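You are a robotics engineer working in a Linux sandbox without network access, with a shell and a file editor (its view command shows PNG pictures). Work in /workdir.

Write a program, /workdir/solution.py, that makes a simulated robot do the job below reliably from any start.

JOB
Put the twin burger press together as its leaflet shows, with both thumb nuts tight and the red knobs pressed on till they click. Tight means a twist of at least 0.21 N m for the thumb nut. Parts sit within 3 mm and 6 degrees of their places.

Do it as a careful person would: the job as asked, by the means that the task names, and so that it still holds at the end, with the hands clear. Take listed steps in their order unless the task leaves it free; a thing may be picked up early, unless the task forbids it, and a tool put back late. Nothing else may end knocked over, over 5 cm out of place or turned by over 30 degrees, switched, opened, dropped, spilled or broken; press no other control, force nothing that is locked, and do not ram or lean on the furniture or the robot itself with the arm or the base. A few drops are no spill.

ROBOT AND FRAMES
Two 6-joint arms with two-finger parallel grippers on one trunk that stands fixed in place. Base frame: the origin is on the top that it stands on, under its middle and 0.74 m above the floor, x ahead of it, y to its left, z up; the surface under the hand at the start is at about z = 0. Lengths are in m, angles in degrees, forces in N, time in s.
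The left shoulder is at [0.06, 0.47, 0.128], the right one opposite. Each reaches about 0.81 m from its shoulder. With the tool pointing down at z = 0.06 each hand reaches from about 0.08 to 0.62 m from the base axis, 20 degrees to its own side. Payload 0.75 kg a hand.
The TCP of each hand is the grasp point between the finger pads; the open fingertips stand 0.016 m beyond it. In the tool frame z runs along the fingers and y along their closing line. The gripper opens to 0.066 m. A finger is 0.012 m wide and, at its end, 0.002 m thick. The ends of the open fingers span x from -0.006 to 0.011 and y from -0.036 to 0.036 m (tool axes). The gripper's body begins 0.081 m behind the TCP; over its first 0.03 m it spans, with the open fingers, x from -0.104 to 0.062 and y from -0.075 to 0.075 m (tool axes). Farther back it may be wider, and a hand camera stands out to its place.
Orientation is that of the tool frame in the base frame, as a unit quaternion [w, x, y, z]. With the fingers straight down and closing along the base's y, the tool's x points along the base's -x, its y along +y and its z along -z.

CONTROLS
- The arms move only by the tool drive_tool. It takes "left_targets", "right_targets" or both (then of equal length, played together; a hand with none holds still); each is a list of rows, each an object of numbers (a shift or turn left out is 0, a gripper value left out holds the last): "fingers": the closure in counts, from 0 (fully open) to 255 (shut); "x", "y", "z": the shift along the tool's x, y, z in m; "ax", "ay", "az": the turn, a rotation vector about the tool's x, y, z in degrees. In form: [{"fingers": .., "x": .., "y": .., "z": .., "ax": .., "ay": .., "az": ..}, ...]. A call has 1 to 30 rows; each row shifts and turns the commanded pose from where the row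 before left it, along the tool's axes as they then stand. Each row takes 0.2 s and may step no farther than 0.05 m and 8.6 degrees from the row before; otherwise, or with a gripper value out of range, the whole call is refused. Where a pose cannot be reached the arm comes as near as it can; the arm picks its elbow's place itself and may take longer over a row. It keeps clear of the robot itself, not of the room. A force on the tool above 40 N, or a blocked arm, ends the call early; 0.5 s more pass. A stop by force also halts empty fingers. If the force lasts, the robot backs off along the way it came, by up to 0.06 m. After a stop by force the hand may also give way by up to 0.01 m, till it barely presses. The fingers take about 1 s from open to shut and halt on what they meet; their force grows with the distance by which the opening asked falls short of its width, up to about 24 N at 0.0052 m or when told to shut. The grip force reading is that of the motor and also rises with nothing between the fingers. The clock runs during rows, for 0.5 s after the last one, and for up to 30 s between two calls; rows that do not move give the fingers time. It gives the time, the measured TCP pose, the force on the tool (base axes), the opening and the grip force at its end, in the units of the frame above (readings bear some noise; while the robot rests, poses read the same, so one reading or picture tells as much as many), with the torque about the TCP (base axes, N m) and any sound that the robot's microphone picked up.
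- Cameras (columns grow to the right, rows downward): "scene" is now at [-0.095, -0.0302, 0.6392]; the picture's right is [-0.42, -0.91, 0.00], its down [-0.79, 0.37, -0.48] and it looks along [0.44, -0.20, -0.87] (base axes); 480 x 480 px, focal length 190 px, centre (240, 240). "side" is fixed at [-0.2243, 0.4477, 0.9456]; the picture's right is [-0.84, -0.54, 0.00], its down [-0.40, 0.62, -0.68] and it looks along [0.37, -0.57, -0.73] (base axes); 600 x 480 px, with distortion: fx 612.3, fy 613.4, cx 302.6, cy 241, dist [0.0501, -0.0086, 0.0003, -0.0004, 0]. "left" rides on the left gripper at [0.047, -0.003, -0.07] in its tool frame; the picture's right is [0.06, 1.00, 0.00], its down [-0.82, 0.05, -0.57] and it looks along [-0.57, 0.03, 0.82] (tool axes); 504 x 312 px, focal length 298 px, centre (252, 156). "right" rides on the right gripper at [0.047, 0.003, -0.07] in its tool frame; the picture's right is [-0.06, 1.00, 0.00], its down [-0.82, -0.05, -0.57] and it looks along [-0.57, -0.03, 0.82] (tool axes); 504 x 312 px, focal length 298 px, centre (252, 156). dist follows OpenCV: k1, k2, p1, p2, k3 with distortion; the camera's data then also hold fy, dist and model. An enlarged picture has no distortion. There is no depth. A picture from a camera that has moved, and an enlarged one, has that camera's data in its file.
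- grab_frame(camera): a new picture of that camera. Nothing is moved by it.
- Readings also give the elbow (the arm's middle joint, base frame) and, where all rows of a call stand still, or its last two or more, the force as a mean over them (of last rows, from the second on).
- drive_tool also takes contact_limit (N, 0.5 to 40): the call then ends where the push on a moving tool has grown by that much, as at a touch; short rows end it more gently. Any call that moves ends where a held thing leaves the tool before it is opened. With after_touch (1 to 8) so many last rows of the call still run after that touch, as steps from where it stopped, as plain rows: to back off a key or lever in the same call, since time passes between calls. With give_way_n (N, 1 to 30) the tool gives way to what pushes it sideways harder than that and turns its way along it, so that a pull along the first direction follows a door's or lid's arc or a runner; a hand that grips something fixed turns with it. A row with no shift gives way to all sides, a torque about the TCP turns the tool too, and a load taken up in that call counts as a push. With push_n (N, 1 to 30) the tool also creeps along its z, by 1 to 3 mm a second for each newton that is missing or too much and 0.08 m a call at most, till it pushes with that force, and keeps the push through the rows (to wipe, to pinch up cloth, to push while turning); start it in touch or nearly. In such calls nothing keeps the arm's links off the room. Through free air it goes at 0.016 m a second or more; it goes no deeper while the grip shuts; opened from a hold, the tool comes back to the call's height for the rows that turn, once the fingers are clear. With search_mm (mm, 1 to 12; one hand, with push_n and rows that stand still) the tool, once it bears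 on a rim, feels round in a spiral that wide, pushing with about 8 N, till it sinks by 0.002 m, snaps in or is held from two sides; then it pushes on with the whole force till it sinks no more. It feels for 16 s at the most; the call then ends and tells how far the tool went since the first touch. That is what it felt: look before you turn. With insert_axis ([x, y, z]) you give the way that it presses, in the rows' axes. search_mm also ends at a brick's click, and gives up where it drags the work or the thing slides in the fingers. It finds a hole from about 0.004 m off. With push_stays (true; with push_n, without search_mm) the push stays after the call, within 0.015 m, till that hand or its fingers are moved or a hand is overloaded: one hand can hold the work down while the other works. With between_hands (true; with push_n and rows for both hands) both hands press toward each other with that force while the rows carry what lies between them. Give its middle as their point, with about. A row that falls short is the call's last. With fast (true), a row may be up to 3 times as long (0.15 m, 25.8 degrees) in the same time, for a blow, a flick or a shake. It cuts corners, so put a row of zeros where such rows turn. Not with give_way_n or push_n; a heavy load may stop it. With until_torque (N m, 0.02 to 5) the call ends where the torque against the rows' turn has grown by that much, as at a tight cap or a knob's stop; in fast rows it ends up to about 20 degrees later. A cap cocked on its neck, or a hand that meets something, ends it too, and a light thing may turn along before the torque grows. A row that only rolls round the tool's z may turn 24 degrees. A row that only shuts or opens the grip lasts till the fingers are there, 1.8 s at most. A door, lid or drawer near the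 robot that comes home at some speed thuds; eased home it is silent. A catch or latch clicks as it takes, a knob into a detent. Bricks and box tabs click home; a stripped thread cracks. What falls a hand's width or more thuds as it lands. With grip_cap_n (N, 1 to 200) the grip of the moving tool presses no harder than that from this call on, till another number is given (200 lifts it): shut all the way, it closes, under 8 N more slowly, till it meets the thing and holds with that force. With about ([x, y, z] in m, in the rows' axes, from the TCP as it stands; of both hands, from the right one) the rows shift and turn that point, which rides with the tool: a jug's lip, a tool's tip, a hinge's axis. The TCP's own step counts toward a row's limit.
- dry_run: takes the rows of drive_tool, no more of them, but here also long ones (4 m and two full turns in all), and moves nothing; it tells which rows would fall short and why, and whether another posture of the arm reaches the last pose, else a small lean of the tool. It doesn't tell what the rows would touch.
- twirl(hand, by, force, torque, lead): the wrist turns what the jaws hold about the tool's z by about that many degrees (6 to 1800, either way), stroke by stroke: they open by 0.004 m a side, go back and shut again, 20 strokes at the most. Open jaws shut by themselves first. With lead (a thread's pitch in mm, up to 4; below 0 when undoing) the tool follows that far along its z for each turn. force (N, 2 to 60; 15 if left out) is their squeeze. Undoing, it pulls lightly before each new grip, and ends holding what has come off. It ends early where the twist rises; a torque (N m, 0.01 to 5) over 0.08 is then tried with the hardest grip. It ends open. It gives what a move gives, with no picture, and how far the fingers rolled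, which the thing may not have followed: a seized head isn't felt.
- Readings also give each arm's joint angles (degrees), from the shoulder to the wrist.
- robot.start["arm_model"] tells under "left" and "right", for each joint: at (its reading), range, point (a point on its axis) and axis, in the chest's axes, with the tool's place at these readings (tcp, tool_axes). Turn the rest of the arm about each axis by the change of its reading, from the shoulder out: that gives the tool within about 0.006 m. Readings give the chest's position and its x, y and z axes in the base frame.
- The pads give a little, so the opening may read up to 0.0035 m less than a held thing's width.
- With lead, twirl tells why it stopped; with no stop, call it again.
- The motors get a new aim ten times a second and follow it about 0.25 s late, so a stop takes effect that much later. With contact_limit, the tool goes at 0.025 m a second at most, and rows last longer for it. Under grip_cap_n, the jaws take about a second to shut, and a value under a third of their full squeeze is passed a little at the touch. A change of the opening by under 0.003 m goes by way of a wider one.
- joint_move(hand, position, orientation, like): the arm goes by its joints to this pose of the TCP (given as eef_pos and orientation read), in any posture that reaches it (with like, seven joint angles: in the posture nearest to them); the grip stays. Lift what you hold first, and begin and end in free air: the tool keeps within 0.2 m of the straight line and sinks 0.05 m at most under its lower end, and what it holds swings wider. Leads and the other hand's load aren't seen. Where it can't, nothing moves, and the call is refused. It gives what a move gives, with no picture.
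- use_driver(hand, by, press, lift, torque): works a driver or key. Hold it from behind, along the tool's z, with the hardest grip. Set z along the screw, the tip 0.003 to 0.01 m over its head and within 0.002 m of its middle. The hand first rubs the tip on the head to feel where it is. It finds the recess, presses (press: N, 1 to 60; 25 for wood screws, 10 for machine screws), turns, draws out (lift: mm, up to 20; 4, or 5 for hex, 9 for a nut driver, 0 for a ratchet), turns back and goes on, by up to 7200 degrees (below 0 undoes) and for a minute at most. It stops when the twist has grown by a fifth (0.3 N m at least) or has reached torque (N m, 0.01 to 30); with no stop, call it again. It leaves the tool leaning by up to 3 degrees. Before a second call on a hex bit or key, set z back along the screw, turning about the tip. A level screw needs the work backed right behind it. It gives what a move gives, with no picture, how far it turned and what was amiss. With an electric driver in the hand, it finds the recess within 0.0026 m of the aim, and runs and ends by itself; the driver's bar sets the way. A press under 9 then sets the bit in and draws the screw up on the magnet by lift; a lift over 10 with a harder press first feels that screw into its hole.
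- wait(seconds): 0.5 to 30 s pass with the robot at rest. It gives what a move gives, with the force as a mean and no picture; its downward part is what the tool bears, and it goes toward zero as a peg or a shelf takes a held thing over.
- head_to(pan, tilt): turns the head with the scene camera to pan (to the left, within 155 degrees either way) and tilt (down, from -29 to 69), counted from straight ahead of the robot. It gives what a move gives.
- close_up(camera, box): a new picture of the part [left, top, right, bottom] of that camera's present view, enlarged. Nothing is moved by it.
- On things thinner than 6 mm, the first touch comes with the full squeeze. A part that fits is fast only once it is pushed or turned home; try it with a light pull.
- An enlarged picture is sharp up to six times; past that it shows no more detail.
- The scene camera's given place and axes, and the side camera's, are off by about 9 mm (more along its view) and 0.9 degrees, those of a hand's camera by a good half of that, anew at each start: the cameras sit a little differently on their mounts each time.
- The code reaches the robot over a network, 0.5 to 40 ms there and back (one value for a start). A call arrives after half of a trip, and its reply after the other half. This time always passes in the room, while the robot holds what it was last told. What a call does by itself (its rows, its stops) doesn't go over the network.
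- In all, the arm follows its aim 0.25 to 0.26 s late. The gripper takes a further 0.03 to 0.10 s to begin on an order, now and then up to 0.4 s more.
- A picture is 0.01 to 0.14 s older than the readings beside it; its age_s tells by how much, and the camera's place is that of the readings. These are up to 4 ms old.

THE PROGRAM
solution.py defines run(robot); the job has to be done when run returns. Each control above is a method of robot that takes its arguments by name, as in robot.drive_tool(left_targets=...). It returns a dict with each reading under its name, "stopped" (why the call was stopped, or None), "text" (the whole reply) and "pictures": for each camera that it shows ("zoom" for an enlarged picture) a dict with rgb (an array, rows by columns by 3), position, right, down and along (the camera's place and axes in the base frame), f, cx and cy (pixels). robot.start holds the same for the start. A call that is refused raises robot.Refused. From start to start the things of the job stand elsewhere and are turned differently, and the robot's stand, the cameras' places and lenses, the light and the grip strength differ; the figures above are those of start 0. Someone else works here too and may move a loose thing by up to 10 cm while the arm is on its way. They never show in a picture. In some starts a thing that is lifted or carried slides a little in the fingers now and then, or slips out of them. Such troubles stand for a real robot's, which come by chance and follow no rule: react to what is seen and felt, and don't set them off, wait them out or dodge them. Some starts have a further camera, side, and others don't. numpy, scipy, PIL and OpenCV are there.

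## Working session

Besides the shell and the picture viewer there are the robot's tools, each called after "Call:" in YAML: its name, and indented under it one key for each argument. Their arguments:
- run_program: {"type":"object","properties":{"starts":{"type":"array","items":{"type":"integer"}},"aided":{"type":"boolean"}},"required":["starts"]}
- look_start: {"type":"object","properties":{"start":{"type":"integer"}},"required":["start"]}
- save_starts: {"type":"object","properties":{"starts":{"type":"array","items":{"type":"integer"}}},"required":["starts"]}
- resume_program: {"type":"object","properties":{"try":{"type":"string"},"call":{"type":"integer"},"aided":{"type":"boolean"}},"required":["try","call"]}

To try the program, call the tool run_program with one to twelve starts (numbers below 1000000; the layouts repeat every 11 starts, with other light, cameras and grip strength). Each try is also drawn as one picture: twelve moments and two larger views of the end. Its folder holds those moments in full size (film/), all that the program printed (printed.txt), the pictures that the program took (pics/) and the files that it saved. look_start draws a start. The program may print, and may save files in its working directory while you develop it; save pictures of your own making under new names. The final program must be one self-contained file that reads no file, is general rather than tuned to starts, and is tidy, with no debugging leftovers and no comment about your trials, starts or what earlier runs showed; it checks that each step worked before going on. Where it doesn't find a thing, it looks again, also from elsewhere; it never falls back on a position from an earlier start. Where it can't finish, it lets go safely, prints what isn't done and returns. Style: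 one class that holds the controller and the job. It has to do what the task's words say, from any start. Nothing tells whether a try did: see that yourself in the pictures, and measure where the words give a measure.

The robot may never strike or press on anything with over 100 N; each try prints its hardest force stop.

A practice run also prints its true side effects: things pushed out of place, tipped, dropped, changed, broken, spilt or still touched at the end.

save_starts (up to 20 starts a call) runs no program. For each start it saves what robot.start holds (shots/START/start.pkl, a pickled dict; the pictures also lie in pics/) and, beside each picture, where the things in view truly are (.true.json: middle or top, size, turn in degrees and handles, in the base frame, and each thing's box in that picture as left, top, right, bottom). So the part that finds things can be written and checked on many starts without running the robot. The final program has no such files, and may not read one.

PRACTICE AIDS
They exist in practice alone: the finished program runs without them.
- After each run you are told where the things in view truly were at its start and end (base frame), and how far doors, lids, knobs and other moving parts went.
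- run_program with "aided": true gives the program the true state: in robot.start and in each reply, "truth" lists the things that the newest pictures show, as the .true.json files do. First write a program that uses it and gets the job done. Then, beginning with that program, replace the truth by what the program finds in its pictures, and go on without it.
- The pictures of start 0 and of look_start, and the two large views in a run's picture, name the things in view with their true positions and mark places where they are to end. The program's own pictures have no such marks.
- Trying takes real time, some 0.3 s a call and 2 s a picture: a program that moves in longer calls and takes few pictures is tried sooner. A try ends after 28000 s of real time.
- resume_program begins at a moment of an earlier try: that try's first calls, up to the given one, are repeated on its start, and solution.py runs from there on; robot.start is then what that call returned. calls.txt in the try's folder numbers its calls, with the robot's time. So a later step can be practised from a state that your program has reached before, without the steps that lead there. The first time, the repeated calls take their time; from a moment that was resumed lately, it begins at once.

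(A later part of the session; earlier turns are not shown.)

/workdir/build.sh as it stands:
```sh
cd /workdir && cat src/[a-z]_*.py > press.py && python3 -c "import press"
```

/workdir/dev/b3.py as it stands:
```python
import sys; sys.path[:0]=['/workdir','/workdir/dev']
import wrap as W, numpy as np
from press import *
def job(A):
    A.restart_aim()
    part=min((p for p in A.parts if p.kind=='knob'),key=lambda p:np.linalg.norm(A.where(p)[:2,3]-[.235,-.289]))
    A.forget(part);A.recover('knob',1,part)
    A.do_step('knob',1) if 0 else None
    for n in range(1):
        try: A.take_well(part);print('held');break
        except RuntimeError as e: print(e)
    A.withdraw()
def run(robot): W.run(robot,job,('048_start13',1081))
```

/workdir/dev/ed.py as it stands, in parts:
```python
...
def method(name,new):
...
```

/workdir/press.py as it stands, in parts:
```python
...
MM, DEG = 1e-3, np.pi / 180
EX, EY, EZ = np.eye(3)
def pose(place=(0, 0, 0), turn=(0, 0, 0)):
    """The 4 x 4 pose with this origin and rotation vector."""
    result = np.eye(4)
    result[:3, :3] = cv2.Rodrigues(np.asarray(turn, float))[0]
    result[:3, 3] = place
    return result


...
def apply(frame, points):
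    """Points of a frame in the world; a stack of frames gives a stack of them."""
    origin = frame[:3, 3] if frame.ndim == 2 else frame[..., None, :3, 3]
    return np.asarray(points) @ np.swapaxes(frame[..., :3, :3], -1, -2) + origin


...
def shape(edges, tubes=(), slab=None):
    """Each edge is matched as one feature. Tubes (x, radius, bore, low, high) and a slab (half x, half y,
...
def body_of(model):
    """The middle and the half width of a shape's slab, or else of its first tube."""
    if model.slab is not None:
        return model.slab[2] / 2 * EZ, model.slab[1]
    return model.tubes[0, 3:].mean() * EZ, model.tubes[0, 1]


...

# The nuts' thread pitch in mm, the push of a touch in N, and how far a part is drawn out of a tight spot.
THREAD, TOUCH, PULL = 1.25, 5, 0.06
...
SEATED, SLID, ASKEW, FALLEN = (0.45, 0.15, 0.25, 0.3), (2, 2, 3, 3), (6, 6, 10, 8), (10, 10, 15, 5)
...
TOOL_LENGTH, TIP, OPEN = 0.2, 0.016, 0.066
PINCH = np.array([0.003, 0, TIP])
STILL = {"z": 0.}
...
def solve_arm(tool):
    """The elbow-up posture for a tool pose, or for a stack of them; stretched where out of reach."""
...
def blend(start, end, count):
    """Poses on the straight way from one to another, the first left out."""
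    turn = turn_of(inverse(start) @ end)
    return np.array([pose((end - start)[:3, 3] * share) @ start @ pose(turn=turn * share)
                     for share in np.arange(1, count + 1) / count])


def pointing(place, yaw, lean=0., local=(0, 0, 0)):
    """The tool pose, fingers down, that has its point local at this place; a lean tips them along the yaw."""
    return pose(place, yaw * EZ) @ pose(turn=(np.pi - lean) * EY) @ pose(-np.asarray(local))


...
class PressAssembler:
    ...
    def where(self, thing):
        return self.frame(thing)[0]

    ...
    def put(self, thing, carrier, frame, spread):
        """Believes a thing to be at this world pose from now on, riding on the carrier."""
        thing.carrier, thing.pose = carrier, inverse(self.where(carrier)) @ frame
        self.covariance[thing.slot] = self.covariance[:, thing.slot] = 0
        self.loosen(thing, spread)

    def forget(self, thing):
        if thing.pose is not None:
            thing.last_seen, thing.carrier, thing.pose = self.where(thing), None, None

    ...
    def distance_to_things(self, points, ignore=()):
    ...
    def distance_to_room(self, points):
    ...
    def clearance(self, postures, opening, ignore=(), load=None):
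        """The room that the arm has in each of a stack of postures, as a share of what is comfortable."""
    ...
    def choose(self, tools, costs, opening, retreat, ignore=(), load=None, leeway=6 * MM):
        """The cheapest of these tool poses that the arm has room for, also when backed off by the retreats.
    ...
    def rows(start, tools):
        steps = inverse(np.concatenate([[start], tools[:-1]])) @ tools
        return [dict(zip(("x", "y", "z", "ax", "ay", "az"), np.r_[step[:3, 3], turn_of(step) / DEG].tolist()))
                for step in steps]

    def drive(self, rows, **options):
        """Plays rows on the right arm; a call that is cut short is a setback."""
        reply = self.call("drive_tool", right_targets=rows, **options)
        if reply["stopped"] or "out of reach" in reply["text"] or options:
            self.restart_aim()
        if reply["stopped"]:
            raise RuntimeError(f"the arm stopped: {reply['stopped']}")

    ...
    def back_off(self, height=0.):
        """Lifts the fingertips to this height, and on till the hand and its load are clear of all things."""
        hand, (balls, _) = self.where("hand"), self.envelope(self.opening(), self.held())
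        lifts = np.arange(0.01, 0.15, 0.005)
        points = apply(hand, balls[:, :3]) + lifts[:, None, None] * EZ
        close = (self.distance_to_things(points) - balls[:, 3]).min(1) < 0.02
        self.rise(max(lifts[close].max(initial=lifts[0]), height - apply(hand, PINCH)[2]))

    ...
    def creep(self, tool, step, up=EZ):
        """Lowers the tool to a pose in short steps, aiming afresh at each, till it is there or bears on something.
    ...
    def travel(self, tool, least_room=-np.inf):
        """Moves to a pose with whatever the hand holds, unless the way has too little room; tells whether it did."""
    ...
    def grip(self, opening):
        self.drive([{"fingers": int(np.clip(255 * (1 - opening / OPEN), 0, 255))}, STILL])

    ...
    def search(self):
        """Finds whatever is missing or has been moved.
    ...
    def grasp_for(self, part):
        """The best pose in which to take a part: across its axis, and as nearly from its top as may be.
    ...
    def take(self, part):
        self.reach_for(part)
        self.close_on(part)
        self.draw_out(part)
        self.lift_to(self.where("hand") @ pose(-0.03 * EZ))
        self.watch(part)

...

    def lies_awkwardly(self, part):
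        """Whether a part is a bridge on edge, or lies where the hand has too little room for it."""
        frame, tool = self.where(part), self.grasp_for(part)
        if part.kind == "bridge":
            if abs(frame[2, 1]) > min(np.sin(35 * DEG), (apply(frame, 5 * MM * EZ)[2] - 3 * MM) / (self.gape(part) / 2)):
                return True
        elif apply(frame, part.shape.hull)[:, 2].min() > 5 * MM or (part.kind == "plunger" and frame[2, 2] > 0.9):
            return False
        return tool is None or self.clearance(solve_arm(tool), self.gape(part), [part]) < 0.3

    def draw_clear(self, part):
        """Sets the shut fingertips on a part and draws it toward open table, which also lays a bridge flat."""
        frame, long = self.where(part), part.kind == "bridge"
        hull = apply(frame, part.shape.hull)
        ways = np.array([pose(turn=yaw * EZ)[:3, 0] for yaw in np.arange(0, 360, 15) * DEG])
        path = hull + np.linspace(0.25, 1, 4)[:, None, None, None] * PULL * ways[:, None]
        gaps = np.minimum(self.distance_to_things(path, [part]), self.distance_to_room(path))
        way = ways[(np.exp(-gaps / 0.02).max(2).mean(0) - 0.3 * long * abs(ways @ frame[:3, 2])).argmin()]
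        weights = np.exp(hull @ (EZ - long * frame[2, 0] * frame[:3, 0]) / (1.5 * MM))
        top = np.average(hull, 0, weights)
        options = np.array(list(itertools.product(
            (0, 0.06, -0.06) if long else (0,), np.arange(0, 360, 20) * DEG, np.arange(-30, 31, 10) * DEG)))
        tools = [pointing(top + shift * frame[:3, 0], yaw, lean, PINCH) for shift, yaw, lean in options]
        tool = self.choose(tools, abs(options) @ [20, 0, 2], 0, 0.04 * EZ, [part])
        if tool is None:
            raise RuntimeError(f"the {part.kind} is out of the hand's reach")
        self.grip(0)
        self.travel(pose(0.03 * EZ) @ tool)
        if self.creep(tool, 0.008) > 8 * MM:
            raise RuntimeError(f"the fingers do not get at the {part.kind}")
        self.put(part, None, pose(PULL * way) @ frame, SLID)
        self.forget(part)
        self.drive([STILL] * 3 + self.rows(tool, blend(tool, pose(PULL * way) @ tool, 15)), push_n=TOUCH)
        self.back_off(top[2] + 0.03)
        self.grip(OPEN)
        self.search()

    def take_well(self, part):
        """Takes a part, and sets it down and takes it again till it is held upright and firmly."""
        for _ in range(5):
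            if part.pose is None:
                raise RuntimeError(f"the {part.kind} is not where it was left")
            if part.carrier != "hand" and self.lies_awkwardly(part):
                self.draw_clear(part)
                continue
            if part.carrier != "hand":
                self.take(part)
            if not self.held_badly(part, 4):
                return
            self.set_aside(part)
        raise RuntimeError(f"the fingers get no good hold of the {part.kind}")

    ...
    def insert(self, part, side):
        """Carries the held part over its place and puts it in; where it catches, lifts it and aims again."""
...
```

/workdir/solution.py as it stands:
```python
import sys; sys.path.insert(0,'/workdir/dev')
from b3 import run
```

```bash
cd /workdir && python3 - <<'E'
import sys; sys.path.insert(0,'dev'); from ed import *
method('lies_awkwardly','''
    def lies_awkwardly(self, bridge):
        """Whether the bridge is rolled too far onto an edge, or lies where the hand has too little room for it."""
        frame, tool, gape = self.where(bridge), self.grasp_for(bridge), self.gape(bridge)
        roll, height = abs(frame[2, 1]), apply(frame, body_of(bridge.shape)[0])[2]
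        return (roll > np.sin(35 * DEG) or height - roll * gape / 2 < 3 * MM
                or tool is None or self.clearance(solve_arm(tool), gape, [bridge]) < 0.3)
''')
method('draw_clear','''
    def draw_clear(self, bridge):
        """Sets the shut fingertips on the bridge and draws it toward open table, which also lays it flat."""
        frame = self.where(bridge)
        hull, along = apply(frame, bridge.shape.hull), frame[:3, 0]
        ways = np.array([pose(turn=yaw * EZ)[:3, 0] for yaw in np.arange(0, 360, 15) * DEG])
        path = hull + np.linspace(0.25, 1, 4)[:, None, None, None] * PULL * ways[:, None]
        gaps = np.minimum(self.distance_to_things(path, [bridge]), self.distance_to_room(path))
        pull = pose(PULL * ways[(np.exp(-gaps / 0.02).max(2).mean(0) - 0.3 * abs(ways @ frame[:3, 2])).argmin()])
        top = np.average(hull, 0, np.exp(hull @ (EZ - along[2] * along) / (1.5 * MM)))
        options = list(itertools.product((0, 0.06, -0.06), np.arange(0, 360, 20) * DEG, np.arange(-30, 31, 10) * DEG))
        tools = [pointing(top + shift * along, yaw, lean, PINCH) for shift, yaw, lean in options]
        self.grip(0)
        tool = self.choose(tools, np.abs(options) @ [20, 0, 2], 0, 0.04 * EZ, [bridge])
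        if tool is None or not self.travel(pose(0.03 * EZ) @ tool, 0) or self.creep(tool, 0.008) > 8 * MM:
            raise RuntimeError("the fingers do not get at the bridge")
        bridge.pose = pull @ frame
        self.forget(bridge)
        self.drive([STILL] * 3 + self.rows(tool, blend(tool, pull @ tool, 15)), push_n=TOUCH)
        self.back_off(top[2] + 0.03)
        self.grip(OPEN)
        self.search()
''')
sub('''            if part.carrier != "hand" and self.lies_awkwardly(part):
                self.draw_clear(part)
                continue
            if part.carrier != "hand":
                self.take(part)
''','''            if part.carrier != "hand":
                if part.kind == "bridge" and self.lies_awkwardly(part):
                    self.draw_clear(part)
                    continue
                self.take(part)
''')
sub("and how far a part is drawn out of a tight spot.","and how far the bridge is drawn out of a tight spot.")
sub("bridge.pose = pull @ frame\n","self.put(bridge, None, pull @ frame, SLID)\n")
E
sh build.sh; awk 'length>120' press.py; printf "import sys; sys.path.insert(0,'/workdir/dev')\nfrom wrap import run\n" > solution.py
```

```text
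                if (part.kind == "ring" or votes.max() > 0.2) and (tilt < 100 * DEG or part.kind not in ("ring", "disc"))]
```

Call:
run_program:
  starts: [67,68,70]

```text
start 67: the program ran to its end; ended at 1044 s after 854 calls; force stops 0; side effects: none; picture: runs/059_start67/film.png
truly, at the start (base frame, m): press base middle [0.26, -0.176, 0.051], turned -92.0 degrees; press bridge middle [0.058, -0.16, 0.005], turned 148.0 degrees; mould ring middle [0.278, 0.097, 0.016], turned 138.0 degrees; mould disc middle [0.385, 0.095, 0.005], turned -8.0 degrees; press plunger middle [0.173, -0.36, 0.047], turned 40.0 degrees; mould ring middle [0.397, -0.037, 0.016], turned 97.0 degrees; mould disc middle [0.191, 0.076, 0.005], turned -98.0 degrees; press plunger middle [0.231, -0.479, 0.047], turned -174.0 degrees; thumb nut middle [0.047, -0.338, 0.008], turned -101.0 degrees; push knob middle [0.301, -0.332, 0.013], turned -109.0 degrees; thumb nut middle [0.347, -0.194, 0.008], turned 27.0 degrees; push knob middle [0.352, -0.465, 0.013], turned 35.0 degrees; pump spout middle [0.259, 0.178, 0.011], turned -90.0 degrees; pump spout middle [0.369, 0.178, 0.011], turned -90.0 degrees; pump barrel middle [0.321, 0.265, 0.067], turned 90.0 degrees; pump plunger middle [0.273, 0.265, 0.061], turned 90.0 degrees
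truly, at the end (base frame, m): press base middle [0.258, -0.177, 0.051], turned -93.0 degrees; press bridge middle [0.259, -0.177, 0.085], turned 87.0 degrees; mould ring middle [0.261, -0.14, 0.033], turned 128.0 degrees; mould disc middle [0.261, -0.141, 0.022], turned 151.0 degrees; press plunger middle [0.262, -0.141, 0.074], turned -81.0 degrees; mould ring middle [0.257, -0.213, 0.033], turned 96.0 degrees; mould disc middle [0.258, -0.213, 0.022], turned -104.0 degrees; press plunger middle [0.258, -0.213, 0.074], turned -103.0 degrees; thumb nut middle [0.254, -0.265, 0.097], turned -146.0 degrees; push knob middle [0.262, -0.141, 0.125], turned -170.0 degrees; thumb nut middle [0.263, -0.089, 0.097], turned -165.0 degrees; push knob middle [0.258, -0.213, 0.125], turned 105.0 degrees; mustard jar middle [0.29, 0.565, 0.053], turned -93.0 degrees; pump stand middle [0.283, 0.41, 0.02], turned -90.0 degrees; ketchup jar middle [0.19, 0.565, 0.053], turned -86.0 degrees; pump barrel middle [0.321, 0.265, 0.067], turned 90.0 degrees
The press is put together.

start 68: the program ran to its end; ended at 946 s after 765 calls; force stops 0; side effects: none; picture: runs/059_start68/film.png
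truly, at the start (base frame, m): press base middle [0.34, -0.202, 0.051], turned 96.0 degrees; press bridge middle [0.037, -0.3, 0.005], turned 86.0 degrees; mould ring middle [0.149, -0.043, 0.016], turned -151.0 degrees; mould disc middle [0.224, -0.186, 0.005], turned -105.0 degrees; press plunger middle [0.16, -0.573, 0.047], turned -58.0 degrees; mould ring middle [0.22, 0.054, 0.016], turned -176.0 degrees; mould disc middle [0.394, 0.007, 0.005], turned -170.0 degrees; press plunger middle [0.165, -0.402, 0.047], turned 108.0 degrees; thumb nut middle [0.486, -0.439, 0.008], turned -6.0 degrees; push knob middle [0.2, -0.334, 0.013], turned -147.0 degrees; thumb nut middle [0.39, -0.478, 0.008], turned -165.0 degrees; push knob middle [0.326, -0.507, 0.013], turned 119.0 degrees; mustard jar middle [0.34, 0.515, 0.053], turned -93.0 degrees; ketchup jar middle [0.24, 0.515, 0.053], turned -86.0 degrees; pump stand middle [0.333, 0.36, 0.02], turned -90.0 degrees; screw collar middle [0.325, 0.603, 0.009], turned 90.0 degrees
truly, at the end (base frame, m): press base middle [0.339, -0.203, 0.051], turned 96.0 degrees; press bridge middle [0.339, -0.203, 0.085], turned 96.0 degrees; mould ring middle [0.342, -0.239, 0.033], turned -177.0 degrees; mould disc middle [0.341, -0.239, 0.022], turned -114.0 degrees; press plunger middle [0.343, -0.238, 0.074], turned 56.0 degrees; mould ring middle [0.335, -0.167, 0.033], turned 68.0 degrees; mould disc middle [0.334, -0.167, 0.022], turned -42.0 degrees; press plunger middle [0.336, -0.167, 0.074], turned -5.0 degrees; thumb nut middle [0.33, -0.115, 0.097], turned -93.0 degrees; push knob middle [0.336, -0.167, 0.125], turned 109.0 degrees; thumb nut middle [0.348, -0.291, 0.097], turned -110.0 degrees; push knob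 middle [0.343, -0.238, 0.125], turned -156.0 degrees; mustard jar middle [0.34, 0.515, 0.053], turned -93.0 degrees; ketchup jar middle [0.24, 0.515, 0.053], turned -86.0 degrees; pump stand middle [0.333, 0.36, 0.02], turned -90.0 degrees; screw collar middle [0.325, 0.603, 0.009], turned 90.0 degrees
The press is put together.

start 70: the program ran to its end; ended at 1169 s after 955 calls; force stops 0; side effects: none; picture: runs/059_start70/film.png
truly, at the start (base frame, m): press base middle [0.192, -0.173, 0.051], turned -17.0 degrees; press bridge middle [0.398, -0.017, 0.005], turned -87.0 degrees; mould ring middle [0.356, -0.303, 0.016], turned 26.0 degrees; mould disc middle [0.32, 0.099, 0.005], turned 172.0 degrees; press plunger middle [0.212, -0.021, 0.047], turned -147.0 degrees; mould ring middle [0.328, 0.001, 0.016], turned -100.0 degrees; mould disc middle [0.22, 0.095, 0.005], turned 48.0 degrees; press plunger middle [0.107, -0.301, 0.047], turned -123.0 degrees; thumb nut middle [0.005, -0.355, 0.008], turned -100.0 degrees; push knob middle [0.495, -0.429, 0.013], turned -101.0 degrees; thumb nut middle [0.323, -0.485, 0.008], turned -39.0 degrees; push knob middle [0.198, -0.426, 0.013], turned -134.0 degrees; mustard jar middle [0.34, 0.565, 0.053], turned -93.0 degrees; pump stand middle [0.333, 0.41, 0.02], turned -90.0 degrees; ketchup jar middle [0.24, 0.565, 0.053], turned -86.0 degrees; pump barrel middle [0.419, 0.265, 0.067], turned 90.0 degrees
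truly, at the end (base frame, m): press base middle [0.191, -0.176, 0.051], turned -17.0 degrees; press bridge middle [0.192, -0.177, 0.085], turned 162.0 degrees; mould ring middle [0.226, -0.187, 0.033], turned 119.0 degrees; mould disc middle [0.156, -0.165, 0.022], turned 151.0 degrees; press plunger middle [0.226, -0.187, 0.074], turned -73.0 degrees; mould ring middle [0.157, -0.166, 0.033], turned -140.0 degrees; mould disc middle [0.227, -0.187, 0.022], turned -165.0 degrees; press plunger middle [0.157, -0.165, 0.074], turned 162.0 degrees; thumb nut middle [0.107, -0.15, 0.097], turned 60.0 degrees; push knob middle [0.226, -0.187, 0.125], turned 112.0 degrees; thumb nut middle [0.275, -0.203, 0.097], turned 70.0 degrees; push knob middle [0.157, -0.165, 0.125], turned -158.0 degrees; mustard jar middle [0.34, 0.565, 0.053], turned -93.0 degrees; pump stand middle [0.333, 0.41, 0.02], turned -90.0 degrees; ketchup jar middle [0.24, 0.565, 0.053], turned -86.0 degrees; pump barrel middle [0.419, 0.265, 0.067], turned 90.0 degrees
The press is put together.
```

```bash
cd /workdir && cat build.sh && awk 'length>120 {print FILENAME": "FNR}' press.py src/*.py && wc -l press.py keep_v4.py && grep -n "def round_poses" -A40 src/*.py | head -80
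```

```text
cd /workdir && cat src/[a-z]_*.py > press.py && python3 -c "import press"
press.py: 1080
src/e_job.py: 54
  1767 press.py
  1676 keep_v4.py
  3443 total
src/e_job.py:48:    def round_poses(self, part, spot, evidence):
src/e_job.py-49-        """Poses of a round part's middle, in all attitudes, where the views agree on a blot near this spot."""
src/e_job.py-50-        points = spot + 2 * MM * (np.indices((45, 45, 45)).reshape(3, -1).T - 22)
src/e_job.py-51-        points = points[points[:, 2] > 0]
src/e_job.py-52-        votes = self.votes(evidence, points) - 1.7 * np.linalg.norm(points - spot, axis=1)
src/e_job.py-53-        return [pose(points[votes.argmax()], yaw * EZ) @ pose(turn=tilt * EY) for yaw, tilt in ATTITUDES
src/e_job.py-54-                if (part.kind == "ring" or votes.max() > 0.2) and (tilt < 100 * DEG or part.kind not in ("ring", "disc"))]
src/e_job.py-55-
src/e_job.py-56-    def bridge_poses(self, spot, evidence):
src/e_job.py-57-        """Poses of the bridge's middle, rolled in steps, along the line on which the views agree most."""
src/e_job.py-58-        points = spot * [1, 1, 0] + 4 * MM * (np.indices((51, 51, 30)).reshape(3, -1).T - [25, 25, -1])
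src/e_job.py-59-        points = points[np.argsort(-self.votes(evidence, points))[:400:5]]
src/e_job.py-60-        turns = np.array([pose(turn=yaw * EZ) @ pose(turn=pitch * EY)
src/e_job.py-61-                          for yaw in np.arange(0, 180, 3) * DEG for pitch in np.arange(-48, 49, 6) * DEG])
src/e_job.py-62-        lines = points[:, None, None] + turns[:, None, :3, 0] * np.linspace(-0.2, 0.2, 41)[:, None]
src/e_job.py-63-        votes = ndimage.uniform_filter1d(np.where(lines[..., 2] > 0, self.votes(evidence, lines), -1), 21,
src/e_job.py-64-                                         mode="constant", cval=-1)
src/e_job.py-65-        best = np.unravel_index(votes.argmax(), votes.shape)
src/e_job.py-66-        return [pose(lines[best]) @ turns[best[1]] @ pose(shift * MM * EX, roll * DEG * EX)
src/e_job.py-67-                for shift in (0, 15, -15, 30, -30) for roll in range(-90, 91, 30) if votes.max() > 0.08]
src/e_job.py-68-
src/e_job.py-69-    def examine(self, part, spot):
src/e_job.py-70-        """Looks at a spot from several sides and fits a part to what lies there, whichever way up."""
src/e_job.py-71-        long, evidence, pictures = part.kind == "bridge", [], []
src/e_job.py-72-        distance, slope, size = (0.24, 0.6, 0.2) if long else (0.13, 0.3, 1.2 * HANDLING[part.kind].height * MM)
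src/e_job.py-73-        around = spot + size * np.array([EX, EY, -EX, -EY])
src/e_job.py-74-        for turn in np.array([0, 110, -110]) * DEG:
src/e_job.py-75-            if self.look_at(spot, distance, turn, slope=slope):
src/e_job.py-76-                picture = self.hand_pictures()[0]
src/e_job.py-77-                evidence.append(self.unexplained([picture], part))
src/e_job.py-78-                pictures.append(self.zoom("right", picture, self.project(picture, self.camera(picture)[0], around), 45))
src/e_job.py-79-        if pictures:
src/e_job.py-80-            frames = self.bridge_poses(spot, evidence) if long else self.round_poses(part, spot, evidence)
src/e_job.py-81-            frames = [frame @ pose(-body_of(part.shape)[0]) for frame in frames]
src/e_job.py-82-            share, frame = self.try_poses(pictures, part, frames, FALLEN, long * len(part.shape.edges))
src/e_job.py-83-            if share > (CERTAIN["bridge"] if long else 0.68) and self.could_rest(part, frame):
src/e_job.py-84-                self.lay(part, frame)
src/e_job.py-85-                self.rule_out_empty_ring([picture], part)
src/e_job.py-86-
src/e_job.py-87-    def could_rest(self, part, frame):
src/e_job.py-88-        """Whether something would bear a part in this pose, and neither the room nor its twin is there."""
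```

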